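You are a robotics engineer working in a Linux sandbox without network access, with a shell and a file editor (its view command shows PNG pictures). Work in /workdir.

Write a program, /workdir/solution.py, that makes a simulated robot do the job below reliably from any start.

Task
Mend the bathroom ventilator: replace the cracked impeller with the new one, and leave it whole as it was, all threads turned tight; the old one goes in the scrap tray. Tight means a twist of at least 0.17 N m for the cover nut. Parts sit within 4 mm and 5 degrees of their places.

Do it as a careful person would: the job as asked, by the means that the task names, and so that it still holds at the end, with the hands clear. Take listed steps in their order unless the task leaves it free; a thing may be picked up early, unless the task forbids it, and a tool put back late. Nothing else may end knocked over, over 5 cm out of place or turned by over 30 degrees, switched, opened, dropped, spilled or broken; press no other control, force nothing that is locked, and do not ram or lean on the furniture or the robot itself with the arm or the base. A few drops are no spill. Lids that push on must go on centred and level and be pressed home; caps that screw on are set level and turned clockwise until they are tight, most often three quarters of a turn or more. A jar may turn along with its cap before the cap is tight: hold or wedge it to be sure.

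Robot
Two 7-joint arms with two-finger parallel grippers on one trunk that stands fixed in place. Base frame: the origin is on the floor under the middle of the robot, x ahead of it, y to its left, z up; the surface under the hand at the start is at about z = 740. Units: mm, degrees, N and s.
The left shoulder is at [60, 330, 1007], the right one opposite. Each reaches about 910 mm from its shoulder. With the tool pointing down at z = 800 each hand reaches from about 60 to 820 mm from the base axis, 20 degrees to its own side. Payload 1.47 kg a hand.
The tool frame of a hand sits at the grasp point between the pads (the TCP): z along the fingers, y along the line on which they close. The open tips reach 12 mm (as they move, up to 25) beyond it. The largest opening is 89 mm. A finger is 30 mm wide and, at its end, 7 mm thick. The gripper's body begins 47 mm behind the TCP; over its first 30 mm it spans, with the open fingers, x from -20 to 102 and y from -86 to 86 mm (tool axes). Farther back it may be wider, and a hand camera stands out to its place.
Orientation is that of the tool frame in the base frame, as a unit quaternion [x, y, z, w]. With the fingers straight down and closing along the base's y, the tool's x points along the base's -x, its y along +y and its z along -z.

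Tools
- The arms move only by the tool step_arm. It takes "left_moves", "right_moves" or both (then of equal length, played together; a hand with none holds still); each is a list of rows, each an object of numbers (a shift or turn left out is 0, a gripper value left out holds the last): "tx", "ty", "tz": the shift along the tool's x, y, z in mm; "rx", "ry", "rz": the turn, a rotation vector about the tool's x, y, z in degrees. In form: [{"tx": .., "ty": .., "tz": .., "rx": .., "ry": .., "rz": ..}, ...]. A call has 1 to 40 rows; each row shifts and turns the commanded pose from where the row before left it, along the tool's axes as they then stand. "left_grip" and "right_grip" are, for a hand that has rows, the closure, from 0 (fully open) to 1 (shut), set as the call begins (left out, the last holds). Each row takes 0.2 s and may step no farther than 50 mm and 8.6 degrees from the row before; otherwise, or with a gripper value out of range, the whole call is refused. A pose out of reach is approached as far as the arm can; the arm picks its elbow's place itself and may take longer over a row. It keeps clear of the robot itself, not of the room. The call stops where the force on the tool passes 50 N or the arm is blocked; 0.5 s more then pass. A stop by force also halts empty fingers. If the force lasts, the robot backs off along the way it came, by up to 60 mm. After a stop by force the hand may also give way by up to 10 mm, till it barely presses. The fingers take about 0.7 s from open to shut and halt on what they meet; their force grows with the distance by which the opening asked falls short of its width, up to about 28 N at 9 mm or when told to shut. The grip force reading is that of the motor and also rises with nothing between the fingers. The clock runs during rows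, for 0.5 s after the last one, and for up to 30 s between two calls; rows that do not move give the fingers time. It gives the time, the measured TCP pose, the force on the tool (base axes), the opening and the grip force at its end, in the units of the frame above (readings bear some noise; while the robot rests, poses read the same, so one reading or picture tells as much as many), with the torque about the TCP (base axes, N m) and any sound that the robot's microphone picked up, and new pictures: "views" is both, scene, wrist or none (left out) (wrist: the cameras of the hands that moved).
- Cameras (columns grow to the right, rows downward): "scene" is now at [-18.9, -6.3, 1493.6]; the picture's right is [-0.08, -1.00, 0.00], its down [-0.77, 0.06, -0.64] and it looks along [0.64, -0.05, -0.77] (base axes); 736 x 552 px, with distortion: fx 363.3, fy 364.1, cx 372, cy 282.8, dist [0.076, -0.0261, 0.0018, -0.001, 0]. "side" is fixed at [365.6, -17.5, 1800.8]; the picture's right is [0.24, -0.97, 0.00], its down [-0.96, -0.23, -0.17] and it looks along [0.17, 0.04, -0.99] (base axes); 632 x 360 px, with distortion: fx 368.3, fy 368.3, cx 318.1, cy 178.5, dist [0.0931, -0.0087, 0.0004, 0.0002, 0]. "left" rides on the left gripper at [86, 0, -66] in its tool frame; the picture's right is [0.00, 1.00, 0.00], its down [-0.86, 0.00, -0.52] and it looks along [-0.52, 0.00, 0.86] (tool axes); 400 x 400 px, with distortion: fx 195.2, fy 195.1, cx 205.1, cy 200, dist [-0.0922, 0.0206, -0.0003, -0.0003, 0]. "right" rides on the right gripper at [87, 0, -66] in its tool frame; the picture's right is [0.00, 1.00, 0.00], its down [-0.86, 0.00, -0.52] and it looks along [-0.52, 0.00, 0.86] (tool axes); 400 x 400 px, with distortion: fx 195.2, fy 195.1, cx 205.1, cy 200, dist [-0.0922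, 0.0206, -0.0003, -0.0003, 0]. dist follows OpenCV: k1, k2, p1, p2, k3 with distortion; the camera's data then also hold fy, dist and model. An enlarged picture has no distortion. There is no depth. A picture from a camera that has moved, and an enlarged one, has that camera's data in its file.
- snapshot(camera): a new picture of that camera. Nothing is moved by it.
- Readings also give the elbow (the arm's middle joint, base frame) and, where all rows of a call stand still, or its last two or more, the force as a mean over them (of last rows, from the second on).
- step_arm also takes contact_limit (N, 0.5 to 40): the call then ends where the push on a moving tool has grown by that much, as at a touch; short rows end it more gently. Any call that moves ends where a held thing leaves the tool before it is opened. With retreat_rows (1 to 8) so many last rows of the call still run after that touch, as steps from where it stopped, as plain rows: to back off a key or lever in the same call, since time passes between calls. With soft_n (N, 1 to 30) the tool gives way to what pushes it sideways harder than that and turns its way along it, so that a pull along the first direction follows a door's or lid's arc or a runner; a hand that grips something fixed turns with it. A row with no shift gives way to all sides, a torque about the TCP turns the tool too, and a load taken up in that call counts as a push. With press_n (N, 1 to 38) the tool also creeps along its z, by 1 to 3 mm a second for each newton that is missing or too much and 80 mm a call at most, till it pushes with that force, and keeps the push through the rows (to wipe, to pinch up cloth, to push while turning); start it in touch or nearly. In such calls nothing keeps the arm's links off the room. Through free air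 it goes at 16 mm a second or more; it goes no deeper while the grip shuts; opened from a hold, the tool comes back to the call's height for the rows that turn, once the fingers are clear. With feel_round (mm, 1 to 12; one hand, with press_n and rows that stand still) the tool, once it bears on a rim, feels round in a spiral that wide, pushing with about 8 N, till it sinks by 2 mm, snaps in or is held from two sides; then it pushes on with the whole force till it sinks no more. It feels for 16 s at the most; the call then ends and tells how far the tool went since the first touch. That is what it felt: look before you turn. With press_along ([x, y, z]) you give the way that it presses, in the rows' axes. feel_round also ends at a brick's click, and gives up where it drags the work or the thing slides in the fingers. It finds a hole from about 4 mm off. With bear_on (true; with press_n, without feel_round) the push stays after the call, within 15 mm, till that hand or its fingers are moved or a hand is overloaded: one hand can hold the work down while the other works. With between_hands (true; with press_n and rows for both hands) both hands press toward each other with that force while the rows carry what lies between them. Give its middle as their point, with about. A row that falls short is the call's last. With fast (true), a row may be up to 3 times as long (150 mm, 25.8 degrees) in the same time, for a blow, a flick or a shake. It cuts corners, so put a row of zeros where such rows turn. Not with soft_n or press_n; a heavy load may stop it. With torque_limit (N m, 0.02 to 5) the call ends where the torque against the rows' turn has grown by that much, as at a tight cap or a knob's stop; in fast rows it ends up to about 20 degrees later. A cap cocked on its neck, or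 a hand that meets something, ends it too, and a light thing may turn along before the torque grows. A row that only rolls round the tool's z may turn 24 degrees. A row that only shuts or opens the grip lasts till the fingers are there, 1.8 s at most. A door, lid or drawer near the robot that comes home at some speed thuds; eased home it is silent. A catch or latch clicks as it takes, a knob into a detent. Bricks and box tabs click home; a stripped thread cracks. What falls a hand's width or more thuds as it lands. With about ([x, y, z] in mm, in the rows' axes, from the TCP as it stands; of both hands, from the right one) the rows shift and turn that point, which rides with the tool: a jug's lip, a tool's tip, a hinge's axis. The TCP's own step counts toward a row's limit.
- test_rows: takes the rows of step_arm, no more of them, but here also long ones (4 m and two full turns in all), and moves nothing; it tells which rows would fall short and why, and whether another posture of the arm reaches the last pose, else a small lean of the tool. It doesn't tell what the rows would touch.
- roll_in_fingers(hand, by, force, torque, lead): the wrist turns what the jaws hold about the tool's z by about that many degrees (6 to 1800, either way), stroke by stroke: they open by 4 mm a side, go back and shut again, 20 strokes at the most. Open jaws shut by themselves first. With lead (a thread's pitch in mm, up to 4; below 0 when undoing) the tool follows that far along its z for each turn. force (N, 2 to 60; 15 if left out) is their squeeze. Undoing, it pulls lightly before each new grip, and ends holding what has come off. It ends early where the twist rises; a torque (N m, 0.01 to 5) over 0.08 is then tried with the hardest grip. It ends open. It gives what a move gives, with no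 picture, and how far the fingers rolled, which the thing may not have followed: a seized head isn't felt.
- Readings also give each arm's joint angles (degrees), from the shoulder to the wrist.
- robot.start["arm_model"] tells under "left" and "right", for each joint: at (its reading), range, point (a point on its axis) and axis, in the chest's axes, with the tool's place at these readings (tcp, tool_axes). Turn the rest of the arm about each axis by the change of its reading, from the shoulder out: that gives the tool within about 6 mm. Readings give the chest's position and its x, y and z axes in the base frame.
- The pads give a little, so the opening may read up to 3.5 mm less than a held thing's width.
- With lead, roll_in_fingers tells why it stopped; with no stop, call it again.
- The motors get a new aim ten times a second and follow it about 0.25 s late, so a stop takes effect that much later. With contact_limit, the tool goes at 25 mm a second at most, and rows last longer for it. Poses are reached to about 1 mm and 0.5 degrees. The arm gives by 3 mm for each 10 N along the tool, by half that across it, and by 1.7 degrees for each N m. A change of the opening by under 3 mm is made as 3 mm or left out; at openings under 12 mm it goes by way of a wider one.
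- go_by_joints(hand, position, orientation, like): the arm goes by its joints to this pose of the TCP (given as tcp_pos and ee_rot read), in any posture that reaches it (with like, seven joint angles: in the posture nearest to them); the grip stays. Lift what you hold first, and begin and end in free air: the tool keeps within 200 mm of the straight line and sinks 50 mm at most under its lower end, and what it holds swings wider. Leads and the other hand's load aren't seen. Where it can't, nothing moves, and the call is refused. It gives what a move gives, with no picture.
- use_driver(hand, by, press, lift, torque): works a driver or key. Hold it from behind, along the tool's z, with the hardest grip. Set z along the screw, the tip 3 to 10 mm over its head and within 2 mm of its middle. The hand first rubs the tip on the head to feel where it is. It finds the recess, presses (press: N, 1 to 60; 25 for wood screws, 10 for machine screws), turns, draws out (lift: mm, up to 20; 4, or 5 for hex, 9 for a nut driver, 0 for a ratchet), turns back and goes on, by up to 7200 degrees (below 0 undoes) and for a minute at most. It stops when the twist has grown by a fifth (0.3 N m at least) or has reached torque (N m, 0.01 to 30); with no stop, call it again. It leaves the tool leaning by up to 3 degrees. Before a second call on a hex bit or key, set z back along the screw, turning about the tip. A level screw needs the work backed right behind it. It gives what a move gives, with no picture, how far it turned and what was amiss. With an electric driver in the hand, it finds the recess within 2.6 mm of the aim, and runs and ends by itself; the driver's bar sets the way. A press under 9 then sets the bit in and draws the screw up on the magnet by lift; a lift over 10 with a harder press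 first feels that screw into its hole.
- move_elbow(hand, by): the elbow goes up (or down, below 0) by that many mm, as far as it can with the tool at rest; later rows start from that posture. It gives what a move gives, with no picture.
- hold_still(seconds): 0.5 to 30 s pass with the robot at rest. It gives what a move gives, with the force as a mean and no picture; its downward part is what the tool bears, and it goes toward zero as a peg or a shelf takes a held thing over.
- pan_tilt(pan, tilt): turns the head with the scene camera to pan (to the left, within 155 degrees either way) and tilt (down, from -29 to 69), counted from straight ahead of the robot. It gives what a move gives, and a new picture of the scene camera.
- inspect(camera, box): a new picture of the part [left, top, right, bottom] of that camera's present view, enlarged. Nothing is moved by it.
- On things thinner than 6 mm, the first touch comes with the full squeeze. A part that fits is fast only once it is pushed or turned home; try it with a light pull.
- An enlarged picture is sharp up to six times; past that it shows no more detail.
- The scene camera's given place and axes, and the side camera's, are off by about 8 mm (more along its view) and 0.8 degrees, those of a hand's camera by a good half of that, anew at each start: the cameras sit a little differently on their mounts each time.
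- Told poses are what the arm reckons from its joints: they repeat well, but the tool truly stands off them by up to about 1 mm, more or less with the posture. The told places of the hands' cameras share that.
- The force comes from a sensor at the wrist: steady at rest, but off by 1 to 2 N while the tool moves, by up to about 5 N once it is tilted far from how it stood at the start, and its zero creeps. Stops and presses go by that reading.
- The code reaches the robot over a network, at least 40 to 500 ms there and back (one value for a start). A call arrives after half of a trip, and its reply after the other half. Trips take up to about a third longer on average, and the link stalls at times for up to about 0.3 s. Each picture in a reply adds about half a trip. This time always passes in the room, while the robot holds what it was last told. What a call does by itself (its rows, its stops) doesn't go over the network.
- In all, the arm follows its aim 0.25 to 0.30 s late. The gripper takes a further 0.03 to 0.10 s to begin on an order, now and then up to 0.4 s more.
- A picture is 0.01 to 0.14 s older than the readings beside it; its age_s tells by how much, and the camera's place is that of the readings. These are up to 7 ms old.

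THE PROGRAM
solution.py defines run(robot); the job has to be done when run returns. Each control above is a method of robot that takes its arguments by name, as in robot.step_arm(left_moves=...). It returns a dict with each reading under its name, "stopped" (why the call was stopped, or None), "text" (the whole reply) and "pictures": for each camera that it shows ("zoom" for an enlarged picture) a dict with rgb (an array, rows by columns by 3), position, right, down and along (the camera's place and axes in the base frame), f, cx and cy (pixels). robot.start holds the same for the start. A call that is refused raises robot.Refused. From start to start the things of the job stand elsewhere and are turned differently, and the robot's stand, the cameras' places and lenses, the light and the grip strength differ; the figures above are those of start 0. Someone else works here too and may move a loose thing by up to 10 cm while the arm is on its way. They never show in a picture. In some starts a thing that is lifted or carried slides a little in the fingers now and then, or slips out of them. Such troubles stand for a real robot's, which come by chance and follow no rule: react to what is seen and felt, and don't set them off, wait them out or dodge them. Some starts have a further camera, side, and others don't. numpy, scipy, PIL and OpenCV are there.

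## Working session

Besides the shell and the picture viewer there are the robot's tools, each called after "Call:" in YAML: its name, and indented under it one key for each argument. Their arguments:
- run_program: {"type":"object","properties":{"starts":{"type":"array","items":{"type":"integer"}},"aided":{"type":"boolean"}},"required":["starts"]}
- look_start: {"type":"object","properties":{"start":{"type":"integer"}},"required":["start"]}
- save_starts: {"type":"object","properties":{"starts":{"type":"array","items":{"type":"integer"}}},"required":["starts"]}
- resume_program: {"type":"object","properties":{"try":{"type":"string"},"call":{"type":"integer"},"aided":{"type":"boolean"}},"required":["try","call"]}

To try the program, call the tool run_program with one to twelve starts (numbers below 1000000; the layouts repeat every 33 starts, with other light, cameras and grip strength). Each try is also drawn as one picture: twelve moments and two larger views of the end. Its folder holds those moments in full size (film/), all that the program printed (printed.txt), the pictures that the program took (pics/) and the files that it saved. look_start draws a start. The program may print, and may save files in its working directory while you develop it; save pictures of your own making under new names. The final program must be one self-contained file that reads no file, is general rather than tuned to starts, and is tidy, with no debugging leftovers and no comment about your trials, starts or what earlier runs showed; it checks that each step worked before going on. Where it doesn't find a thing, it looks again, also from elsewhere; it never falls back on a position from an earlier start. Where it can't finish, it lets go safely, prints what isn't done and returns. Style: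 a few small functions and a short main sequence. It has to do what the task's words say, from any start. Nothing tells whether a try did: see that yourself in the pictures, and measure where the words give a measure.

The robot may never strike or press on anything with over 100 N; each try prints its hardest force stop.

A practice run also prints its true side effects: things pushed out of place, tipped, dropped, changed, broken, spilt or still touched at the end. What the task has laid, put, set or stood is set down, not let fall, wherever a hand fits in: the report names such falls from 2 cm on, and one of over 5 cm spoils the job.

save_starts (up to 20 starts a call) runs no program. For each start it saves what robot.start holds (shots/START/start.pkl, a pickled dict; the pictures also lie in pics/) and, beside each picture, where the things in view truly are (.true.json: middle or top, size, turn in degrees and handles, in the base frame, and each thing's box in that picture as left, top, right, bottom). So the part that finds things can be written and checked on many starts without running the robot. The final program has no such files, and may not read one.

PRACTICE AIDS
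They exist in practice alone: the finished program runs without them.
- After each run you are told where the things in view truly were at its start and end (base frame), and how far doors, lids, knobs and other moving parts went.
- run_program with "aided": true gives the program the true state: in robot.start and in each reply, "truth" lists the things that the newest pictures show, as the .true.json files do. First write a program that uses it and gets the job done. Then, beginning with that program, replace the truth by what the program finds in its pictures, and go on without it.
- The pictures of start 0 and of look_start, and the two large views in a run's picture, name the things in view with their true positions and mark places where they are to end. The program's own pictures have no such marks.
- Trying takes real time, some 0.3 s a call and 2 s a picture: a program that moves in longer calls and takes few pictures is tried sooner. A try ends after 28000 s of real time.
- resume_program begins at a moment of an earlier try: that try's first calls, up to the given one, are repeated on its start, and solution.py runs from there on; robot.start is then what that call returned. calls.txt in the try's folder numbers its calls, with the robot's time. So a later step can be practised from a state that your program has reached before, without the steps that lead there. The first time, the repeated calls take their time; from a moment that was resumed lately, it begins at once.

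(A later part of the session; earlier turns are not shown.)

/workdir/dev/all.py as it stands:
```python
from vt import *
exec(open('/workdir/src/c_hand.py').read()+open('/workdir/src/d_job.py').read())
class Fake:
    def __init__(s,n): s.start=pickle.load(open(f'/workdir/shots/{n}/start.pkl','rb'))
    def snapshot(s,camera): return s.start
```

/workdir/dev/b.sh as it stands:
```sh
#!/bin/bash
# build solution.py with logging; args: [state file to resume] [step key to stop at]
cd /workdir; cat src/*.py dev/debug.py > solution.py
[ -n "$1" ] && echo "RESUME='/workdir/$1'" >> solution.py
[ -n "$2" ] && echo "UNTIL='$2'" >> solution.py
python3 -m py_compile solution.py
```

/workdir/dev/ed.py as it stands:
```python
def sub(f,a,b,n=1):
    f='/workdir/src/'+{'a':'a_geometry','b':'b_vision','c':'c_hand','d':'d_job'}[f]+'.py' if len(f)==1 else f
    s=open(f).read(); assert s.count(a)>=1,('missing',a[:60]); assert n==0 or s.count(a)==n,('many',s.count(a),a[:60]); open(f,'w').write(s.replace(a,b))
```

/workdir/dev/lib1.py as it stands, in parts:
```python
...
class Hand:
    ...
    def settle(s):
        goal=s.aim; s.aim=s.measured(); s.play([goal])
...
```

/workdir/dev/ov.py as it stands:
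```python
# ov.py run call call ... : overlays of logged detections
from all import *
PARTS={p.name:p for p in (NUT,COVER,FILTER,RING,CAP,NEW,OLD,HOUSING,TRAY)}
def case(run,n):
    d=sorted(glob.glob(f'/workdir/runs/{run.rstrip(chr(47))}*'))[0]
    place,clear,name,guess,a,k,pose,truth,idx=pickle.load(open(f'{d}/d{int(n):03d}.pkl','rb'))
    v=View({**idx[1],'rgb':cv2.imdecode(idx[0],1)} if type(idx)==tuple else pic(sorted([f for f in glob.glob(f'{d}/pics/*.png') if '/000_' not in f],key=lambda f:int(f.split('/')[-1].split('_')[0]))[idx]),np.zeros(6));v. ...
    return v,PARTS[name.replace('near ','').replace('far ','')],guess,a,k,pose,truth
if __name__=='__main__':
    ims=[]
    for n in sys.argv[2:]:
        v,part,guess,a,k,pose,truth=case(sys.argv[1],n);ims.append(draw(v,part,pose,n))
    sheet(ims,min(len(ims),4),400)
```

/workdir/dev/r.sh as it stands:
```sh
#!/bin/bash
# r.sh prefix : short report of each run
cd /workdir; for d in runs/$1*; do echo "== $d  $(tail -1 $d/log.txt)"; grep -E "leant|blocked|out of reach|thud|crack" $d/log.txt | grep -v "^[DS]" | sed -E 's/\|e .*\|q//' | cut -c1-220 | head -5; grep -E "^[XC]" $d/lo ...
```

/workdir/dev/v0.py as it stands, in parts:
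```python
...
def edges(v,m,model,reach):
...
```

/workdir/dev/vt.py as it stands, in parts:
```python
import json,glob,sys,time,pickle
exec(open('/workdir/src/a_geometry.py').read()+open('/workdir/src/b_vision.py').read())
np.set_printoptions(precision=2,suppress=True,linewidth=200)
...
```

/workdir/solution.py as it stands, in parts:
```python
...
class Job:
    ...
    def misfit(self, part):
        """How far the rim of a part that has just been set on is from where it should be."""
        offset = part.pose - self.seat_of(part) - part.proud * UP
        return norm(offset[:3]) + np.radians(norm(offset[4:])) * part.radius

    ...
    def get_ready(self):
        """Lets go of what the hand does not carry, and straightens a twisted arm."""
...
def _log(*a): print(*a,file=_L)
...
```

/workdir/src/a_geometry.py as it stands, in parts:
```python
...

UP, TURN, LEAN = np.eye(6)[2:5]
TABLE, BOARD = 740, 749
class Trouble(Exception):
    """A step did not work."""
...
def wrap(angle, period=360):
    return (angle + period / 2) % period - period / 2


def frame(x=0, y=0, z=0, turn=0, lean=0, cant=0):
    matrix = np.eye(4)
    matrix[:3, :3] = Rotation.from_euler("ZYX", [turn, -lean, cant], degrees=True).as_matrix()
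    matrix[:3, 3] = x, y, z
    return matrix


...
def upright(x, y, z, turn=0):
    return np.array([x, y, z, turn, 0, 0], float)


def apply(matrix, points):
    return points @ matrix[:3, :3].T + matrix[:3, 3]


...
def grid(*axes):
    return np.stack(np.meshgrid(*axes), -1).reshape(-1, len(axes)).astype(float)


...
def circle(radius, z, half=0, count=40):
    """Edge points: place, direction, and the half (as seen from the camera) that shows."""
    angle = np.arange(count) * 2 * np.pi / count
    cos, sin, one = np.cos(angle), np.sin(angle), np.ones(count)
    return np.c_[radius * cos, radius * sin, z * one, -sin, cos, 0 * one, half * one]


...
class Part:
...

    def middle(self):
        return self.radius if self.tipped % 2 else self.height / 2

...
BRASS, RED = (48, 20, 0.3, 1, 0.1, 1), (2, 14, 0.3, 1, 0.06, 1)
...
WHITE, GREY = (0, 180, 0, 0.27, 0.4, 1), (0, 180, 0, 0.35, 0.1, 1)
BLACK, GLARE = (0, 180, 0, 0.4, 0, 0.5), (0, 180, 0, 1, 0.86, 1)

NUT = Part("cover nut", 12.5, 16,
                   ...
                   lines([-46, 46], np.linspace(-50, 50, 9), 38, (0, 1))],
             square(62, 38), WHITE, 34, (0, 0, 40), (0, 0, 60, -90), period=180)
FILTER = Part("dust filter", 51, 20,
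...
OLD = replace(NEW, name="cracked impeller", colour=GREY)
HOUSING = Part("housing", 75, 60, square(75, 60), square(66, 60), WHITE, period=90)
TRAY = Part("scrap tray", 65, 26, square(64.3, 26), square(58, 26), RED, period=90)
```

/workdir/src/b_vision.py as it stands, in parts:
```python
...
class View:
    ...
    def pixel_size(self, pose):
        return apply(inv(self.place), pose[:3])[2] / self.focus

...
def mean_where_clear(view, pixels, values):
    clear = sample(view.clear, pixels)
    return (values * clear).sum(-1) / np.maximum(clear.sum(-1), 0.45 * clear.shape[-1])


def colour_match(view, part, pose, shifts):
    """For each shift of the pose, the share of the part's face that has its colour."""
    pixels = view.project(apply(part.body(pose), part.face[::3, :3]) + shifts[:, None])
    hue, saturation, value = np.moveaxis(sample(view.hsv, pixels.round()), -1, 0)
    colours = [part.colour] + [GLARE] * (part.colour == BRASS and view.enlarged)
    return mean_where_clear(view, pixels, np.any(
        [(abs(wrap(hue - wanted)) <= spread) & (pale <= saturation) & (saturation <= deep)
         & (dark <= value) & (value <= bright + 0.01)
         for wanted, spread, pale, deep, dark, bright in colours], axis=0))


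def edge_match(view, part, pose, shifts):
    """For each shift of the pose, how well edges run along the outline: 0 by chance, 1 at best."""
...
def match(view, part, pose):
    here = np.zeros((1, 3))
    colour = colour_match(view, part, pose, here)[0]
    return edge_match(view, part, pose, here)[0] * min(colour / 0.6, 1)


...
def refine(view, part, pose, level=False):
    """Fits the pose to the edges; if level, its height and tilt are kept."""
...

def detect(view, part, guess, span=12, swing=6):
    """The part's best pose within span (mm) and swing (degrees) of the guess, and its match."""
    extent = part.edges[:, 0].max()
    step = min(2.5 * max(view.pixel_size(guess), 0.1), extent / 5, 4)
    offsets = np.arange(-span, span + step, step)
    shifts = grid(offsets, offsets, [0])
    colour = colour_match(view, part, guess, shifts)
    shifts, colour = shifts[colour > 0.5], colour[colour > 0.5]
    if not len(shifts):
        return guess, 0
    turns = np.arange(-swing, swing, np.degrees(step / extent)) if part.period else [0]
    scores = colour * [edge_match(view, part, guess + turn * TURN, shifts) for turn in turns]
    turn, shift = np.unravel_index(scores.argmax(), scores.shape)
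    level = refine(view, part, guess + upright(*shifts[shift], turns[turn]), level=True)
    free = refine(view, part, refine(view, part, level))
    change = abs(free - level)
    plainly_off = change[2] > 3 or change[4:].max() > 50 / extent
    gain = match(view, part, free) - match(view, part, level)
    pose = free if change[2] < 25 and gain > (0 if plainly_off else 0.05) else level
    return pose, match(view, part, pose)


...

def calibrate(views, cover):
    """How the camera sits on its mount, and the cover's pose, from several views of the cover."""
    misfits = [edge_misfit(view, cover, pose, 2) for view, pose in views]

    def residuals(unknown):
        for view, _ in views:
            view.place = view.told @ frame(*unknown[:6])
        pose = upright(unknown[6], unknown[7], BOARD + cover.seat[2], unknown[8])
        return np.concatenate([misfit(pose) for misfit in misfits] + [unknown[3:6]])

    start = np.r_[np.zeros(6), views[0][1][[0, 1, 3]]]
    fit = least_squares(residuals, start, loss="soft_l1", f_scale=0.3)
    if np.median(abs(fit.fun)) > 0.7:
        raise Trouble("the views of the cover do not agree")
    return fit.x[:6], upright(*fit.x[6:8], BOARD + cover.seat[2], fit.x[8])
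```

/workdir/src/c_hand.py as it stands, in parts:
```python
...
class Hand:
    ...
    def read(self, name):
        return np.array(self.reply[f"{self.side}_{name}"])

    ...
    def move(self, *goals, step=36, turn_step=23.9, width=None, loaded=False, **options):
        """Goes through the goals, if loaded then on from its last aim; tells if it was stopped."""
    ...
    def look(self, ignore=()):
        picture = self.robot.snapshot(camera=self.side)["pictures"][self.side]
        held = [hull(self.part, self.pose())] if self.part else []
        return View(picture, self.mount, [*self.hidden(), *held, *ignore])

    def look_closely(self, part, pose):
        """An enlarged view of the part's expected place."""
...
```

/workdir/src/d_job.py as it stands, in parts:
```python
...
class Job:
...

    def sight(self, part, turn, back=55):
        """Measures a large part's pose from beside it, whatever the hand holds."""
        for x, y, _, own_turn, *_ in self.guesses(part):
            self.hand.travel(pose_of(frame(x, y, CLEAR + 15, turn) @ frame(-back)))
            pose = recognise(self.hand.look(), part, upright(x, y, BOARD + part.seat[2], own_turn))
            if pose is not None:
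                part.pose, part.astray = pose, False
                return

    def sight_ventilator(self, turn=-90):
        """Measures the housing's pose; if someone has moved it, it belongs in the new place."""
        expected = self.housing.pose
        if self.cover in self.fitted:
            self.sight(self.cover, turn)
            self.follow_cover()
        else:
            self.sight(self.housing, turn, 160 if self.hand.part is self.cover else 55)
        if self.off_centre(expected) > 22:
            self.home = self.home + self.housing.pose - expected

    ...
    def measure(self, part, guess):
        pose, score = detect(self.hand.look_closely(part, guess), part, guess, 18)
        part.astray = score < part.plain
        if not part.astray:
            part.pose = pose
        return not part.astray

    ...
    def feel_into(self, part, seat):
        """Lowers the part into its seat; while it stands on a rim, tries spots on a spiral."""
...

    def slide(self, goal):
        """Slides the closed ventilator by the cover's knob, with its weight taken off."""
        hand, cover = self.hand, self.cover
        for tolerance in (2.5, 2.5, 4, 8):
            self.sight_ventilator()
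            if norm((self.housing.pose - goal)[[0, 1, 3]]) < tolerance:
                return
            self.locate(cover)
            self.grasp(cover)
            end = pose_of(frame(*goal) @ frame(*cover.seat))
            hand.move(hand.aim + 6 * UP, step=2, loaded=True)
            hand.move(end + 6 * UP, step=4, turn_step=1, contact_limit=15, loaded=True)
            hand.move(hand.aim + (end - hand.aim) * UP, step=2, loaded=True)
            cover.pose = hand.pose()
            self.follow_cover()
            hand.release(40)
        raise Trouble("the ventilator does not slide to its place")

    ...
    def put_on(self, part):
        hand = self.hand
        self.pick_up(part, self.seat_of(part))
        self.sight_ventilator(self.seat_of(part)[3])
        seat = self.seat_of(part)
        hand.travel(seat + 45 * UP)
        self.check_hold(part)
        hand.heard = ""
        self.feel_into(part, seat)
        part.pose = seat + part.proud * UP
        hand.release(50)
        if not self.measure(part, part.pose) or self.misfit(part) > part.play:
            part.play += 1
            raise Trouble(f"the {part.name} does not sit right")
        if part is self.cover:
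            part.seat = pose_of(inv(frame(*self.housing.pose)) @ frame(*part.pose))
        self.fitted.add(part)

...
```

```bash
cd /workdir/dev && cp ../src/b_vision.py /tmp/b_old.py && cat > /tmp/e2.py <<'EOF'
from ed import *
sub('b','''    colours = [part.colour] + [GLARE] * (part.colour == BRASS and view.enlarged)
    return mean_where_clear(view, pixels, np.any(
        [(abs(wrap(hue - wanted)) <= spread) & (pale <= saturation) & (saturation <= deep)
         & (dark <= value) & (value <= bright + 0.01)
         for wanted, spread, pale, deep, dark, bright in colours], axis=0))
''','''    wanted, spread, pale, deep, dark, bright = part.colour
    fits = (abs(wrap(hue - wanted)) <= spread) & (pale <= saturation) & (saturation <= deep)
    fits &= (dark <= value) & (value <= bright + 0.01)
    if part.colour == BRASS and view.enlarged:
        fits |= value > GLARE * view.hsv[..., 2].max()
    return mean_where_clear(view, pixels, fits)
''')
sub('a','''BLACK, GLARE = (0, 180, 0, 0.4, 0, 0.5), (0, 180, 0, 1, 0.86, 1)
''','''BLACK = (0, 180, 0, 0.4, 0, 0.5)
GLARE = 0.92   # from this share of a picture's greatest brightness on, metal has no colour
''')
s=open('/workdir/src/b_vision.py').read()
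a=s.index('def detect(');b=s.index('def calibrate(')
s=s[:a]+'''def fit(view, part, start):
    """The part's pose near the start, and its match; level unless it plainly is not."""
    level = refine(view, part, start, level=True)
    free = refine(view, part, refine(view, part, level))
    change = abs(free - level)
    plainly_off = change[2] > 3 or change[4:].max() > 50 / part.extent()
    gain = match(view, part, free) - match(view, part, level)
    pose = free if change[2] < 25 and gain > (0 if plainly_off else 0.05) else level
    return pose, match(view, part, pose)


def detect(view, part, guess, span=12, swing=6):
    """The part's best pose within span (mm) and swing (degrees) of the guess, and its match."""
    step = min(2.5 * max(view.pixel_size(guess), 0.1), part.extent() / 5, 4)
    offsets = np.arange(-span, span + step, step)
    shifts = grid(offsets, offsets, [0])
    colour = colour_match(view, part, guess, shifts)
    shifts, colour = shifts[colour > 0.5], colour[colour > 0.5]
    best = guess, 0
    if not len(shifts):
        return best
    turns = np.arange(-swing, swing, np.degrees(step / part.extent())) if part.period else [0]
    scores = colour * [edge_match(view, part, guess + turn * TURN, shifts) for turn in turns]
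    for _ in range(3):
        turn, shift = np.unravel_index(scores.argmax(), scores.shape)
        scores[:, norm(shifts - shifts[shift], axis=1) < 2.5 * step] = -1
        found = fit(view, part, guess + upright(*shifts[shift], turns[turn]))
        if found[1] > best[1] + 0.03:
            best = found
    return best


def recognise(view, part, guess, span):
    """The part's pose near the guess, or None; a poor match is tried raised and tilted, too."""
    best, least = None, part.plain
    for change in [0, *(size * way for way in (1.5 * UP, LEAN, CANT) for size in (-4, 4))]:
        pose, score = detect(view, part, guess + change, span)
        if score > least:
            best, least = pose, score + 0.03
        if least > part.plain + 0.15:
            break
    return best


'''+s[b:]
open('/workdir/src/b_vision.py','w').write(s)
sub('a','UP, TURN, LEAN = np.eye(6)[2:5]','UP, TURN, LEAN, CANT = np.eye(6)[2:]')
sub('a','''    def middle(self):
''','''    def extent(self):
        return self.edges[:, 0].max()

    def middle(self):
''')
sub('c','part.edges[:, 0].max()','part.extent()')
sub('a','(0, 0, 60, -90), period=180)','(0, 0, 60, -90), period=180, plain=0.7)')
sub('a','WHITE, period=90)','WHITE, period=90, plain=0.7)')
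sub('a','RED, period=90)','RED, period=90, plain=0.7)')
sub('b','''    fit = least_squares(residuals, start, loss="soft_l1", f_scale=0.3)
    if np.median(abs(fit.fun)) > 0.7:
        raise Trouble("the views of the cover do not agree")
    return fit.x[:6], upright(*fit.x[6:8], BOARD + cover.seat[2], fit.x[8])
''','''    best = least_squares(residuals, start, loss="soft_l1", f_scale=0.3)
    if np.median(abs(best.fun)) > 0.7:
        raise Trouble("the views of the cover do not agree")
    return best.x[:6], upright(*best.x[6:8], BOARD + cover.seat[2], best.x[8])
''')
EOF
PYTHONPATH=. python3 /tmp/e2.py
cat > t22.py <<'EOF'
# regression of recognise over logged detections
from ov import *
from multiprocessing import Pool
import collections
N={'cover':'louvred cover','housing':'ventilator housing'}
def one(c):
    run,n=c
    try: v,part,guess,a,k,pose,truth=case(run,n)
    except Exception as e: return None
    T=[x for x in truth if x['name']==N.get(part.name,part.name)]
    if a not in((18,),(25,)) or not T: return None
    x=min(T,key=lambda x:norm(np.array(x['centre'])-guess[:3]))
    c=np.array(x['centre'],float)+([0,6,-28] if part.name=='housing' else 0)
    there=abs(c[:2]-guess[:2]).max()<a[0]
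    p=recognise(v,part,guess,a[0])
    E=lambda p: apply(frame(*p),np.array([0,0,part.height/2]))-c
    return dict(name=part.name+str(a[0]),run=run,n=n,there=there,s=None if p is None else match(v,part,p),e=None if p is None else E(p),e0=E(pose),s0=match(v,part,pose),p=p,tilt=x['tilt'])
if __name__=='__main__':
    C=[]
    for run in sys.argv[1:]:
      for d in sorted(glob.glob(f'/workdir/runs/{run}*')):
        C+=[(d.split('/')[-1],int(f[-7:-4])) for f in sorted(glob.glob(d+'/d[0-9]*.pkl'))]
    cv2.setNumThreads(0)
    R=[r for r in Pool(2).map(one,C) if r];G=collections.defaultdict(list)
    pickle.dump(R,open('/tmp/reg.pkl','wb'))
    for r in R: G[r['name']].append(r)
    for k,L in G.items():
        ok=[r for r in L if r['s'] is not None and r['there']]
        e=np.array([r['e'] for r in ok])
        print(k,len(L),'score',np.percentile([r['s'] for r in ok],[0,5,50]),'bias',e.mean(0),'sd',e.std(0),'max',abs(e).max(0))
        for r in L:
            if (r['s'] is None)==r['there'] or r['s'] is not None and (norm(r['e'])>2.8 or norm(r['e']-r['e0'])>1): print('   ',r['run'],r['n'],r['there'],r['s'] and round(r['s'],2),r['e'],'was %.2f'%r['s0'],r['e0'],r['tilt'])
EOF
sed -i 's|d=sorted(glob.glob(f./workdir/runs/{run.rstrip(chr(47))}\*.))\[0\]|d=sorted(glob.glob(f"/workdir/runs/{run.rstrip(chr(47))}*"))[0]|' ov.py
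time OMP_NUM_THREADS=1 OPENBLAS_NUM_THREADS=1 python3 t22.py 024 025
```

```text
cover25 216 score [0.86 0.88 0.91] bias [-0.25 -0.    0.2 ] sd [1.48 1.72 2.3 ] max [6.47 7.07 8.76]
    024_start1 8 True 0.88 [-4.03 -2.19  0.  ] was 0.88 [-4.03 -2.19  0.  ] 0
    024_start1 10 True 0.9 [-3.53 -2.75  0.  ] was 0.90 [-3.53 -2.75  0.  ] 0
    024_start1 12 True 0.9 [ 1.69 -3.58  0.  ] was 0.90 [ 1.69 -3.58  0.  ] 0
    024_start1 14 True 0.95 [5.5  2.19 0.  ] was 0.95 [5.5  2.19 0.  ] 0
    024_start1 16 True 0.92 [-1.18  4.77  0.  ] was 0.92 [-1.18  4.77  0.  ] 0
    024_start16 10 True 0.88 [ 0.42  6.33 -0.  ] was 0.88 [ 0.42  6.33 -0.  ] 0
    024_start16 12 True 0.89 [-0.31  5.72 -1.61] was 0.89 [-0.31  5.72 -1.61] 0
    024_start16 14 True 0.93 [-4.4   2.35 -0.99] was 0.93 [-4.4   2.35 -0.99] 0
    024_start16 16 True 0.94 [-0.38 -3.87 -1.55] was 0.94 [-0.38 -3.87 -1.55] 0
    024_start16 18 True 0.92 [ 4.44 -0.82 -1.34] was 0.92 [ 4.44 -0.82 -1.34] 0
    024_start17 8 True 0.89 [-0.48 -3.33  7.7 ] was 0.89 [-0.48 -3.33  7.7 ] 0
    024_start17 10 True 0.9 [-0.41 -3.43  7.7 ] was 0.90 [-0.41 -3.43  7.7 ] 0
    024_start17 12 True 0.94 [ 3.45 -1.47  7.6 ] was 0.94 [ 3.45 -1.47  7.6 ] 0
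    024_start17 14 True 0.93 [1.36 2.94 8.  ] was 0.93 [1.36 2.94 8.  ] 0
    024_start17 16 True 0.92 [-3.2  1.9  7.7] was 0.92 [-3.2  1.9  7.7] 0
    024_start7 8 True 0.92 [ 0.06  5.52 -6.17] was 0.92 [ 0.06  5.52 -6.17] 0
    024_start7 10 True 0.91 [-0.6   5.96 -6.17] was 0.91 [-0.6   5.96 -6.17] 0
    024_start7 12 True 0.93 [-6.47  0.9  -6.17] was 0.93 [-6.47  0.9  -6.17] 0
    024_start7 14 True 0.94 [-3.22 -7.07 -6.6 ] was 0.94 [-3.22 -7.07 -6.6 ] 0
    024_start7 16 True 0.89 [ 5.92 -3.94 -6.55] was 0.89 [ 5.92 -3.94 -6.55] 0
    025_start11 8 True 0.9 [-0.7  -4.76  2.88] was 0.90 [-0.7  -4.76  2.88] 0
    025_start11 10 True 0.9 [-0.66 -5.05  2.88] was 0.90 [-0.66 -5.05  2.88] 0
    025_start11 12 True 0.93 [ 4.17 -1.75  2.88] was 0.93 [ 4.17 -1.75  2.88] 0
    025_start11 14 True 0.94 [1.22 3.9  2.88] was 0.94 [1.22 3.9  2.88] 0
    025_start11 16 True 0.92 [-4.    2.25  2.88] was 0.92 [-4.    2.25  2.88] 0
    025_start2 12 True 0.9 [ 3.14 -0.14  1.96] was 0.90 [ 3.14 -0.14  1.96] 0
    025_start2 14 True 0.95 [ 1.01  2.9  -0.  ] was 0.95 [ 1.01  2.9  -0.  ] 0
    025_start3 10 True 0.87 [-1.92 -3.11  0.63] was 0.87 [-1.92 -3.11  0.63] 0
    025_start3 12 True 0.9 [-1.53 -3.53  0.63] was 0.90 [-1.53 -3.53  0.63] 0
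    025_start3 14 True 0.93 [ 2.72 -2.44 -0.02] was 0.93 [ 2.72 -2.44 -0.02] 0
    025_start3 16 True 0.95 [2.65 2.82 0.38] was 0.95 [2.65 2.82 0.38] 0
    025_start3 18 True 0.92 [-2.61  3.7   0.34] was 0.92 [-2.61  3.7   0.34] 0
    025_start4 8 True 0.86 [-0.27  3.39 -3.02] was 0.86 [-0.27  3.39 -3.02] 0
    025_start4 10 True 0.89 [-0.01  3.83 -3.02] was 0.89 [-0.01  3.83 -3.02] 0
    025_start4 12 True 0.92 [-4.62  2.22 -3.02] was 0.92 [-4.62  2.22 -3.02] 0
    025_start4 14 True 0.93 [-3.48 -4.1  -3.02] was 0.93 [-3.48 -4.1  -3.02] 0
    025_start4 16 True 0.92 [ 1.14 -3.84 -3.02] was 0.92 [ 1.14 -3.84 -3.02] 0
    025_start5 8 True 0.89 [ 2.43 -0.46  2.29] was 0.89 [ 2.43 -0.46  2.29] 0
    025_start5 10 True 0.89 [ 2.59 -0.51  2.29] was 0.89 [ 2.59 -0.51  2.29] 0
    025_start5 12 True 0.94 [1.63 2.58 2.29] was 0.94 [1.63 2.58 2.29] 0
    025_start5 14 True 0.93 [-2.02  1.68  2.29] was 0.93 [-2.02  1.68  2.29] 0
    025_start5 16 True 0.92 [-1.57 -1.89  2.29] was 0.92 [-1.57 -1.89  2.29] 0
    025_start6 8 True 0.91 [ 1.19 -1.93 -5.27] was 0.91 [ 1.19 -1.93 -5.27] 0
    025_start6 10 True 0.9 [ 1.12 -2.34 -5.27] was 0.90 [ 1.12 -2.34 -5.27] 0
    025_start6 12 True 0.93 [ 1.84  0.41 -5.27] was 0.93 [ 1.84  0.41 -5.27] 0
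    025_start6 14 True 0.94 [-1.26  1.44 -4.73] was 0.94 [-1.26  1.44 -4.73] 0
    025_start6 16 True 0.92 [-2.22 -1.1  -5.16] was 0.92 [-2.22 -1.1  -5.16] 0
    025_start8 10 True 0.89 [-4.03 -0.96  8.76] was 0.89 [-4.03 -0.96  8.76] 0
    025_start8 12 True 0.9 [-3.82 -0.78  8.76] was 0.90 [-3.82 -0.78  8.76] 0
    025_start8 14 True 0.94 [-0.64 -3.44  8.76] was 0.94 [-0.64 -3.44  8.76] 0
    025_start8 16 True 0.92 [1.67 0.01 8.76] was 0.92 [1.67 0.01 8.76] 0
    025_start8 18 True 0.92 [-0.75  3.1   8.76] was 0.92 [-0.75  3.1   8.76] 0
new impeller18 51 score [0.71 0.74 0.85] bias [-0.19 -0.69  0.25] sd [1.04 1.11 0.3 ] max [2.5  2.59 1.1 ]
    025_start4 226 True 0.83 [-1.59 -2.59  0.34] was 0.83 [-1.59 -2.59  0.34] 0
    025_start4 232 True 0.81 [-2.03 -2.58  0.  ] was 0.81 [-2.03 -2.58  0.  ] 0
cover18 83 score [0.82 0.84 0.92] bias [-0.38  0.16  0.15] sd [0.66 0.64 0.39] max [3.11 1.7  1.6 ]
    025_start4 420 True 0.92 [-3.11  0.08 -1.37] was 0.92 [-3.11  0.08 -1.37] 0
    025_start5 131 True 0.89 [-0.03  0.92  0.06] was 0.53 [-1.85 -4.23  7.12] 0
    025_start5 320 True 0.96 [0.12 0.1  0.18] was 0.54 [ 4.58 -2.86  5.26] 0
    025_start5 329 True 0.91 [-0.05  1.11 -0.11] was 0.56 [ 0.46 -2.43  3.82] 3
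cover nut18 175 score [0.49 0.56 0.67] bias [-0.42  0.22  0.12] sd [0.73 0.83 0.45] max [2.6  2.48 1.95]
    025_start11 393 True 0.67 [-0.43 -2.    1.95] was 0.67 [-0.43 -2.    1.95] 0
    025_start4 343 True 0.66 [-2.6  -1.05  0.  ] was 0.66 [-2.6  -1.05  0.  ] 0
    025_start5 392 True 0.58 [ 0.12  0.74 -0.  ] was 0.23 [ 2.52 -5.27 -3.64] 0
    025_start6 95 True 0.54 [-0.15  0.16  0.  ] was 0.22 [ 2.2  -4.93 -1.83] 0
housing25 122 score [0.93 0.94 0.96] bias [-0.13 -0.07 -0.  ] sd [0.66 0.59 0.  ] max [1.71 1.37 0.  ]
    025_start10 312 True 0.96 [-0.05 -0.42  0.  ] was 0.82 [ -0.08 -16.22   0.  ] 0
    025_start10 350 True 0.97 [ 0.14 -0.36  0.  ] was 0.84 [  0.12 -16.2    0.  ] 0
dust filter18 73 score [0.64 0.7  0.84] bias [-0.55  0.21 -0.02] sd [0.65 0.97 0.31] max [2.3  5.56 1.  ]
    024_start16 291 True 0.84 [-0.61 -5.56 -0.  ] was 0.84 [-0.61 -5.56 -0.  ] 0
inlet ring18 84 score [0.76 0.78 0.88] bias [-0.31  0.42  0.17] sd [0.73 0.64 0.42] max [2.28 1.91 1.47]
    025_start2 330 True 0.91 [0.02 1.11 0.89] was 0.88 [0.7 1.6 0. ] 0
    025_start8 319 True 0.8 [-1.89  0.34  0.48] was 0.76 [-0.36  1.13 -0.8 ] 0
spinner cap18 73 score [0.68 0.69 0.85] bias [-0.24 -0.76  0.3 ] sd [0.66 0.81 0.65] max [1.93 2.72 1.55]
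    024_start7 261 True 0.76 [-1.5  -2.51 -1.47] was 0.76 [-1.5  -2.51 -1.47] 0
    025_start11 203 True 0.72 [-1.36 -2.43 -1.33] was 0.72 [-1.36 -2.43 -1.33] 1
    025_start3 189 True 0.82 [-1.88 -1.88 -1.15] was 0.82 [-1.88 -1.88 -1.15] 1
    025_start8 207 True 0.77 [-1.93 -2.72 -0.85] was 0.77 [-1.93 -2.72 -0.85] 1
cracked impeller18 36 score [0.75 0.78 0.86] bias [-1.39 -0.59  0.05] sd [1.26 1.05 0.29] max [4.77 2.85 1.1 ]
    024_start7 221 True 0.8 [-3.23 -0.41 -0.18] was 0.80 [-3.23 -0.41 -0.18] 2
    024_start7 228 True 0.96 [-3.08 -0.36  0.  ] was 0.96 [-3.08 -0.36  0.  ] 0
    025_start4 199 True 0.83 [-1.01 -2.85 -0.  ] was 0.83 [-1.01 -2.85 -0.  ] 0
    025_start4 208 True 0.77 [-4.77 -0.53 -0.45] was 0.77 [-4.77 -0.53 -0.45] 1
    025_start4 215 True 0.97 [-4.09 -0.44  0.  ] was 0.97 [-4.09 -0.44  0.  ] 0
scrap tray25 24 score [0.93 0.95 0.97] bias [ 0.54 -1.14 -6.45] sd [1.06 0.92 2.25] max [ 2.66  2.95 10.57]
    024_start1 223 True 0.97 [ 1.4  -0.96 -5.69] was 0.97 [ 1.4  -0.96 -5.69] 0
    024_start1 231 True 0.98 [ 0.59 -0.42 -7.39] was 0.98 [ 0.59 -0.42 -7.39] 0
    024_start16 222 True 0.97 [ 2.47 -0.75 -5.75] was 0.97 [ 2.47 -0.75 -5.75] 0
    024_start16 230 True 0.97 [ 1.28 -0.2  -8.33] was 0.97 [ 1.28 -0.2  -8.33] 0
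    024_start17 194 True 0.97 [ 1.16 -1.84 -5.06] was 0.97 [ 1.16 -1.84 -5.06] 0
    024_start17 202 True 0.98 [ 0.71 -1.55 -6.75] was 0.98 [ 0.71 -1.55 -6.75] 0
    024_start7 219 True 0.98 [-0.56 -2.27 -8.98] was 0.98 [-0.56 -2.27 -8.98] 0
    024_start7 227 True 0.99 [ -0.99  -0.13 -10.57] was 0.99 [ -0.99  -0.13 -10.57] 0
    025_start10 204 True 0.97 [ 1.3  -1.8  -5.91] was 0.97 [ 1.3  -1.8  -5.91] 0
    025_start10 212 True 0.97 [ 0.78 -1.23 -7.09] was 0.97 [ 0.78 -1.23 -7.09] 0
    025_start11 218 True 0.96 [ 1.3  -2.95 -6.18] was 0.96 [ 1.3  -2.95 -6.18] 0
    025_start11 226 True 0.97 [ 0.49 -1.29 -8.15] was 0.97 [ 0.49 -1.29 -8.15] 0
    025_start2 219 True 0.99 [ 1.79  0.32 -7.52] was 0.99 [ 1.79  0.32 -7.52] 0
    025_start2 227 True 0.99 [ 0.76  0.9  -7.83] was 0.99 [ 0.76  0.9  -7.83] 0
    025_start3 204 True 0.97 [ 1.04 -1.34 -4.38] was 0.97 [ 1.04 -1.34 -4.38] 0
    025_start3 212 True 0.97 [ 0.5  -0.97 -7.68] was 0.97 [ 0.5  -0.97 -7.68] 0
    025_start4 206 True 0.93 [-2.66 -2.32  1.56] was 0.93 [-2.66 -2.32  1.56] 0
    025_start4 214 True 0.95 [-0.6  -1.74 -5.  ] was 0.95 [-0.6  -1.74 -5.  ] 0
    025_start5 204 True 0.98 [ 1.76 -0.75 -5.01] was 0.98 [ 1.76 -0.75 -5.01] 0
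    025_start5 212 True 0.98 [ 0.54 -0.45 -8.23] was 0.98 [ 0.54 -0.45 -8.23] 0
    025_start6 225 True 0.97 [ 0.33 -2.36 -4.78] was 0.97 [ 0.33 -2.36 -4.78] 0
    025_start6 233 True 0.98 [ 0.37 -2.06 -6.88] was 0.98 [ 0.37 -2.06 -6.88] 0
    025_start8 222 True 0.98 [-0.08 -0.94 -5.28] was 0.98 [-0.08 -0.94 -5.28] 0
    025_start8 230 True 0.98 [-0.68 -0.16 -7.87] was 0.98 [-0.68 -0.16 -7.87] 0
real	3m5.722s
user	5m59.568s
sys	0m2.867s
```

```bash
cd /workdir/dev && cat > /tmp/e3.py <<'EOF'
from ed import *
sub('d','''            pose = recognise(self.hand.look(), part, upright(x, y, BOARD + part.seat[2], own_turn))
            if pose is not None:
''','''            guess = upright(x, y, BOARD + part.seat[2], own_turn)
            if (pose := recognise(self.hand.look(), part, guess)) is not None:
''')
sub('b','def recognise(view, part, guess, span):','def recognise(view, part, guess, span=25):')
sub('b','def detect(view, part, guess, span=12, swing=6):','def detect(view, part, guess, span, swing=6):')
sub('d','''        pose, score = detect(self.hand.look_closely(part, guess), part, guess, 18)
        part.astray = score < part.plain
''','''        pose = recognise(self.hand.look_closely(part, guess), part, guess, 18)
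        part.astray = pose is None
''')
sub('d','def sight(self, part, turn, back=55)','def sight(self, part, turn, back=48)')
sub('d','160 if self.hand.part is self.cover else 55','160 if self.hand.part is self.cover else 48')
sub('d','''    def slide(self, goal):
''','''    def settle(self):
        """Moves the held part round a small circle, so that no side of it stays up on a rim."""
        middle = self.hand.aim - UP
        path = [middle + upright(*point) for point in circle(2, 0, count=10)[:, :3]]
        self.hand.move(*path, *path, middle, loaded=True)

    def slide(self, goal):
''')
sub('d','''        self.feel_into(part, seat)
''','''        self.feel_into(part, seat)
        if part in (self.ring, self.filter):
            self.settle()
''')
EOF
PYTHONPATH=. python3 /tmp/e3.py; cd ..; for d in runs/02[45]*; do grep -E "^D" $d/log.txt | head -1 | cut -c1-22; done | tr '\n' ' '; for d in runs/02[45]*; do grep -E "^D.*scrap" $d/log.txt | head -3 | cut -c1-22| tr '\n' ' '; echo; done; grep -E "^S.*put_on..(inlet)" runs/025_start{2,5,8,10}/log.txt
```

```text
D 6 cover 0.92 638.9 9 D 8 cover 0.87 693.8 1 D 6 cover 0.93 642.7 1 D 6 cover 0.91 696.0 1 D 6 cover 0.91 643.3 3 D 6 cover 0.86 689.5 1 D 8 cover 0.91 646.5 8 D 8 cover 0.86 693.5 1 D 6 cover 0.89 645.5 9 D 6 cover 0.88 696.8 1 D 6 cover 0.87 693.4 1 D 8 cover 0.89 689.7 1 D 20 scrap tray 0.95 5 D 223 scrap tray 0.97  D 231 scrap tray 0.98  
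D 22 scrap tray 0.93 6 D 222 scrap tray 0.97  D 230 scrap tray 0.97  
D 20 scrap tray 0.95 5 D 194 scrap tray 0.97  D 202 scrap tray 0.98  
D 20 scrap tray 0.94 6 D 219 scrap tray 0.98  D 227 scrap tray 0.99  
D 20 scrap tray 0.85 5 D 204 scrap tray 0.97  D 212 scrap tray 0.97  
D 20 scrap tray 0.94 6 D 218 scrap tray 0.96  D 226 scrap tray 0.97  
D 22 scrap tray 0.94 5 D 219 scrap tray 0.99  D 227 scrap tray 0.99  
D 22 scrap tray 0.94 6 D 204 scrap tray 0.97  D 212 scrap tray 0.97  
D 20 scrap tray 0.92 5 D 206 scrap tray 0.93  D 214 scrap tray 0.95  
D 20 scrap tray 0.94 6 D 204 scrap tray 0.98  D 212 scrap tray 0.98  
D 20 scrap tray 0.95 6 D 225 scrap tray 0.97  D 233 scrap tray 0.98  
D 23 scrap tray 0.94 6 D 222 scrap tray 0.98  D 230 scrap tray 0.98  
```

```bash
cd /workdir; grep -E "^S.*put_on...inlet" runs/025_start{2,5,8,10}/log.txt; dev/b.sh runs/025_start10/state255.pkl put_oncover
```

```text
runs/025_start2/log.txt:S 274 put_on ['inlet ring'] real 676
runs/025_start5/log.txt:S 252 put_on ['inlet ring'] real 653
runs/025_start8/log.txt:S 274 put_on ['inlet ring'] real 669
runs/025_start10/log.txt:S 253 put_on ['inlet ring'] real 627
```

```bash
cd /workdir; dev/b.sh runs/025_start10/state253.pkl put_oncover; cat > dev/exp_ring.py <<'EOF'

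_fi=Job.feel_into;_po=Job.put_on;_B=[0,0]
Job.feel_into=lambda s,p,seat:_fi(s,p,seat+upright(*_B,0))
def put_on(s,p):
    for b in [(0,0),(1.5,0),(1,-1.5),(0,-2),(-2,0),(0,2.5),(2.5,1.5),(0,0)]:
        _B[:]=b;s.fitted.discard(p);p.play=3
        try: s.get_ready();_po(s,p);_log('B',p.name,b,'ok %.1f'%s.misfit(p))
        except Trouble as e: _log('B',p.name,b,e,'%.1f'%s.misfit(p))
Job.put_on=put_on
EOF
cat dev/exp_ring.py >> solution.py
```

```text
(no output)
```

Call:
resume_program:
  try: "025_start10"
  call: 253
  aided: true

```text
start 10: the program ran to its end; ended at 905 s after 277 calls; force stops 0; side effects: none; picture: runs/026_start10/film.png
truly, at the start (base frame, mm): new impeller middle [500.0, -118.0, 762.0], turned 14.0 degrees; inlet ring middle [645.0, 40.0, 814.0], turned -90.0 degrees; dust filter middle [645.0, 40.0, 829.0], turned -90.0 degrees; louvred cover middle [645.0, 40.0, 836.0], turned -90.0 degrees; cover nut middle [586.0, 99.0, 855.0], turned -90.0 degrees; cover nut middle [704.0, -19.0, 855.0], turned -90.0 degrees; scrap top [555.0, -300.0, 753.0], turned -90.0 degrees; letter box lock of flat 5 middle [412.0, -560.0, 1115.0], turned to 0.0 degrees (shut 0.0, open 90.0); letter box door of flat 6 middle [242.0, -546.0, 1132.0], turned to 0.0 degrees (shut 0.0, open 88.0); letter flap of flat 6 middle [242.0, -546.0, 1165.0], turned to -0.0 degrees (shut 0.0, open 80.0); letter flap of flat 8 middle [242.0, -546.0, 1040.0], turned to -0.0 degrees (shut 0.0, open 80.0); letter box door of flat 5 middle [512.0, -546.0, 1132.0], turned to 0.0 degrees (shut 0.0, open 88.0); letter flap of flat 5 middle [512.0, -546.0, 1165.0], turned to -0.0 degrees (shut 0.0, open 80.0); letter box door of flat 8 middle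 [242.0, -546.0, 1007.0], turned to 0.0 degrees (shut 0.0, open 88.0); letter flap of flat 7 middle [512.0, -546.0, 1040.0], turned to -0.0 degrees (shut 0.0, open 80.0); letter box lock of flat 7 middle [412.0, -560.0, 990.0], turned to 0.0 degrees (shut 0.0, open 90.0)
truly, at the end (base frame, mm): new impeller middle [606.0, 61.0, 784.0], turned 14.0 degrees; inlet ring middle [608.0, 60.0, 814.0], turned -87.0 degrees; dust filter middle [608.0, 59.0, 829.0], turned -88.0 degrees; louvred cover middle [346.0, 172.0, 767.0], turned -90.0 degrees; spinner cap middle [607.0, 61.0, 806.0], turned -90.0 degrees; cover nut middle [400.0, 59.0, 748.0], turned -8.0 degrees; cover nut middle [710.0, 246.0, 757.0], turned 61.0 degrees; cracked impeller middle [558.0, -302.0, 766.0], turned 174.0 degrees; scrap top [555.0, -300.0, 753.0], turned -90.0 degrees; ventilator housing middle [607.0, 55.0, 807.0], turned -90.0 degrees; work board middle [615.0, 40.0, 744.0], turned -90.0 degrees; leaflet middle [885.0, 40.0, 873.0], turned -90.0 degrees; letter box door of flat 8 middle [242.0, -546.0, 1007.0], turned to 0.0 degrees (shut 0.0, open 88.0); letter flap of flat 8 middle [242.0, -546.0, 1040.0], turned to -0.0 degrees (shut 0.0, open 80.0); letter box lock of flat 7 middle [412.0, -560.0, 990.0], turned to 0.0 degrees (shut 0.0, open 90.0); letter box door of flat 6 middle [242.0, -546.0, 1132.0], turned to 0.0 degrees (shut 0.0, open 88.0)
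truly, parts that move: letter box lock of flat 5 turns from 0 (shut) to 90 (open) degrees: 0 at the start, 0 to 0 on the way, 0 at the end; letter box door of flat 6 turns from 0 (shut) to 88 (open) degrees: 0 at the start, 0 to 0 on the way, 0 at the end; letter flap of flat 6 turns from 0 (shut) to 80 (open) degrees: -0 at the start, -0 to -0 on the way, -0 at the end; letter flap of flat 8 turns from 0 (shut) to 80 (open) degrees: -0 at the start, -0 to -0 on the way, -0 at the end; letter box door of flat 5 turns from 0 (shut) to 88 (open) degrees: 0 at the start, 0 to 0 on the way, 0 at the end; letter flap of flat 5 turns from 0 (shut) to 80 (open) degrees: -0 at the start, -0 to -0 on the way, -0 at the end; letter box door of flat 8 turns from 0 (shut) to 88 (open) degrees: 0 at the start, 0 to 0 on the way, 0 at the end; letter flap of flat 7 turns from 0 (shut) to 80 (open) degrees: -0 at the start, -0 to -0 on the way, -0 at the end
```

```bash
cd /workdir; grep -B1 -E "^B" runs/026*/log.txt | grep -v "^--" | sed -E 's/\|free .*\|true/|true/' | cut -c1-170; grep -E "settle" runs/026*/log.txt | sed -E 's/\|q.*//' | cut -c1-170; grep "D.* housing" runs/026*/log.txt | cut -c1-45; dev/r.sh 026
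```

```text
D 270 inlet ring 0.91 606.6 60.4 805.0 -90.0 0.0 -0.0 |d -0.0 -0.8 -0.0 -0.0 0.0 -0.0 |true 607 60 814 tilt 0 yaw -89.0 err -0.4 0.4 -0.0 0.3s
B inlet ring (0, 0) ok 0.8
D 287 inlet ring 0.91 607.2 60.9 805.0 -89.9 0.0 -0.0 |d 0.3 0.1 -0.0 0.0 0.0 -0.0 |true 608 60 814 tilt 0 yaw -89.0 err -0.8 0.9 -0.0 0.3s
B inlet ring (1.5, 0) ok 0.4
D 305 inlet ring 0.89 607.8 60.8 805.0 -90.0 -0.0 0.0 |d 0.8 -0.1 0.0 0.0 -0.0 0.0 |true 608 60 814 tilt 0 yaw -88.0 err -0.2 0.8 0.0 0.2s
B inlet ring (1, -1.5) ok 0.8
D 323 inlet ring 0.91 607.4 60.5 805.0 -89.9 0.0 -0.0 |d -0.1 -0.3 -0.0 -0.0 0.0 -0.0 |true 608 60 814 tilt 0 yaw -88.0 err -0.6 0.5 -0.0 0.3s
B inlet ring (0, -2) ok 0.3
D 341 inlet ring 0.91 605.8 61.6 805.0 -90.0 0.0 -0.0 |d -1.6 1.0 -0.0 -0.0 0.0 -0.0 |true 606 61 814 tilt 0 yaw -88.0 err -0.2 0.6 -0.0 0.2s
B inlet ring (-2, 0) ok 1.8
D 358 inlet ring 0.90 607.0 61.6 805.0 -89.9 0.0 -0.0 |d 0.1 0.5 -0.0 0.0 0.0 -0.0 |true 607 61 814 tilt 0 yaw -88.0 err 0.0 0.6 -0.0 0.3s
B inlet ring (0, 2.5) ok 0.5
D 375 inlet ring 0.92 608.6 62.1 806.3 -89.9 -0.4 1.3 |d 1.6 1.0 1.3 0.0 -0.4 1.3 |true 609 62 815 tilt 1 yaw -88.0 err -0.6 0.0 0.3 0.3s
B inlet ring (2.5, 1.5) the inlet ring does not sit right 3.6
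D 392 inlet ring 0.90 607.0 60.8 805.0 -89.9 0.0 -0.0 |d -0.0 -0.4 -0.0 -0.0 0.0 -0.0 |true 607 60 814 tilt 0 yaw -89.0 err -0.0 0.8 -0.0 0.3s
B inlet ring (0, 0) ok 0.4
D 409 dust filter 0.88 605.0 60.2 819.0 -90.0 0.0 0.0 |d -1.9 -0.6 0.0 -0.0 -0.0 0.0 |true 605 60 829 tilt 0 yaw -90.0 err 0.0 0.2 0.0 0.3s
B dust filter (0, 0) ok 2.0
D 427 dust filter 0.89 609.3 61.8 819.0 -89.9 0.0 0.0 |d 1.9 0.6 -0.0 0.0 -0.0 0.0 |true 610 62 829 tilt 0 yaw -90.0 err -0.7 -0.2 0.0 0.2s
B dust filter (1.5, 0) ok 2.0
D 444 dust filter 0.88 606.0 58.8 819.0 -89.9 0.0 0.0 |d -1.1 -2.2 -0.0 -0.0 0.0 0.0 |true 606 59 829 tilt 0 yaw -89.0 err 0.0 -0.2 -0.0 0.3s
B dust filter (1, -1.5) ok 2.5
D 461 dust filter 0.84 607.8 58.2 819.0 -89.9 0.0 0.0 |d 0.7 -3.0 -0.0 -0.0 0.0 0.0 |true 608 58 829 tilt 0 yaw -88.0 err -0.2 0.2 -0.0 0.2s
B dust filter (0, -2) the dust filter does not sit right 3.0
D 478 dust filter 0.83 604.9 59.7 819.0 -89.9 0.0 0.0 |d -2.3 -1.0 -0.0 0.0 -0.0 0.0 |true 605 59 829 tilt 0 yaw -88.0 err -0.1 0.7 0.0 0.3s
B dust filter (-2, 0) ok 2.5
D 495 dust filter 0.82 609.2 61.8 819.0 -89.9 -0.0 0.0 |d 1.7 1.1 0.0 0.0 -0.0 0.0 |true 610 62 829 tilt 0 yaw -88.0 err -0.8 -0.2 0.0 0.3s
B dust filter (0, 2.5) ok 2.0
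D 512 dust filter 0.83 605.9 61.5 819.0 -89.9 0.0 0.0 |d -1.4 0.7 -0.0 0.0 -0.0 0.0 |true 606 61 829 tilt 0 yaw -88.0 err -0.1 0.5 0.0 0.3s
B dust filter (2.5, 1.5) ok 1.5
D 529 dust filter 0.82 607.3 58.9 819.0 -89.9 0.0 0.0 |d -0.1 -1.8 -0.0 -0.0 0.0 0.0 |true 608 59 829 tilt 0 yaw -88.0 err -0.7 -0.1 -0.0 0.4s
B dust filter (0, 0) ok 1.8
M 267 499 l put_on/settle @ 607.4 61.1 806.6 -90.2 -0.0 0.0 |e -0.1 0.7 0.1 0.0 |F -0.3 1.2 -1.2 |T 0.05 |w 17.3 
M 284 525 l put_on/settle @ 607.7 61.1 805.9 -89.8 0.1 0.1 |e -1.6 0.3 0.0 0.1 |F -2.9 0.8 -1.3 |T 0.04 |w 17.3 
M 302 553 l put_on/settle @ 607.6 61.3 804.7 -89.8 -0.6 -0.5 |e -1.8 1.1 -0.6 0.2 |F -2.6 1.8 -1.0 |T 0.08 |w 17.3 
M 320 581 l put_on/settle @ 606.9 61.1 804.3 -90.0 -0.3 -0.6 |e -1.2 1.0 -1.3 -0.2 |F -2.1 1.8 -1.3 |T 0.09 |w 17.3 
M 338 610 l put_on/settle @ 605.7 61.8 806.5 -89.8 0.4 -0.2 |e 0.2 0.1 0.1 -0.2 |F 0.3 -0.7 -1.0 |T -0.01 |w 17.3 
M 355 636 l put_on/settle @ 607.1 62.1 804.5 -90.2 0.2 0.1 |e -0.5 -0.4 0.1 0.2 |F -1.3 -0.8 2.0 |T 0.00 |w 17.3 
M 372 662 l put_on/settle @ 607.8 61.8 806.1 -89.8 -0.0 -0.2 |e -1.1 -0.3 -0.4 -0.2 |F -3.2 -0.5 -0.1 |T 0.08 |w 17.3 
M 389 689 l put_on/settle @ 607.3 61.2 806.3 -90.0 -0.2 0.3 |e -1.2 1.1 -0.1 0.3 |F -0.9 0.7 -1.2 |T 0.06 |w 17.3 
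M 406 718 l put_on/settle @ 606.9 59.7 818.3 -90.0 -0.1 0.2 |e -0.8 -0.5 0.9 -0.2 |F 0.2 -0.6 1.8 |T 0.01 |w 20.0 
M 424 746 l put_on/settle @ 608.5 62.4 819.0 -90.1 -0.3 -0.2 |e -0.3 0.3 1.0 -0.0 |F -0.2 0.1 1.2 |T 0.01 |w 20.0 
M 441 772 l put_on/settle @ 607.2 59.1 818.6 -89.8 -0.2 0.1 |e -0.4 -0.3 1.0 0.0 |F -0.5 0.6 1.8 |T -0.02 |w 20.0 
M 458 798 l put_on/settle @ 607.7 58.9 819.6 -89.8 -0.1 0.2 |e -0.4 -0.4 0.7 0.0 |F -0.4 1.3 -0.5 |T 0.01 |w 20.0 
M 475 824 l put_on/settle @ 605.7 59.6 818.3 -89.8 0.1 0.1 |e -0.3 -0.1 0.9 -0.0 |F 0.0 -0.5 1.6 |T 0.00 |w 20.0 
M 492 850 l put_on/settle @ 607.7 62.5 818.6 -89.9 0.0 0.0 |e -0.7 0.2 0.9 -0.0 |F 0.6 -0.2 1.9 |T 0.00 |w 20.0 
M 509 876 l put_on/settle @ 609.3 62.1 818.5 -89.8 0.1 0.1 |e -0.2 -0.3 0.9 -0.0 |F -0.1 -0.2 1.8 |T 0.01 |w 20.0 
M 526 902 l put_on/settle @ 607.3 59.3 818.5 -90.2 0.2 0.0 |e -0.1 -1.3 4.5 -0.2 |F 0.5 -0.5 2.9 |T -0.01 |w 20.0 
D 262 housing 0.95 606.7 61.2 749.0 0.0 -0.0 
D 279 housing 0.95 606.8 60.9 749.0 0.1 -0.0 
D 296 housing 0.95 607.0 60.9 749.0 0.0 0.0 -
D 314 housing 0.94 607.4 60.8 749.0 0.1 0.0 -
D 332 housing 0.95 607.4 60.6 749.0 0.0 0.0 -
D 350 housing 0.95 606.9 61.1 749.0 0.1 0.0 -
D 367 housing 0.95 607.0 61.1 749.0 0.1 0.0 -
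D 384 housing 0.95 607.0 61.2 749.0 0.1 0.0 -
D 401 housing 0.95 606.9 60.8 749.0 0.0 -0.0 
D 418 housing 0.94 607.3 61.2 749.0 0.1 -0.0 
D 436 housing 0.94 607.1 61.0 749.0 0.1 -0.0 
D 453 housing 0.95 607.2 61.1 749.0 0.1 -0.0 
D 470 housing 0.94 607.2 60.7 749.0 0.1 -0.0 
D 487 housing 0.95 607.5 60.7 749.0 0.1 -0.0 
D 504 housing 0.95 607.3 60.8 749.0 0.1 -0.0 
D 521 housing 0.94 607.4 60.7 749.0 0.1 -0.0 
== runs/026_start10  END real 1064
 | . | . | .. | .. | .. | . | . | . | . | .. | . | . | . | . | . | .
```

```bash
cd /workdir/dev && python3 -c "
from ed import *
sub('d','if part in (self.ring, self.filter):','if part is self.ring:')
" && cd .. && dev/b.sh
```

```text
(no output)
```

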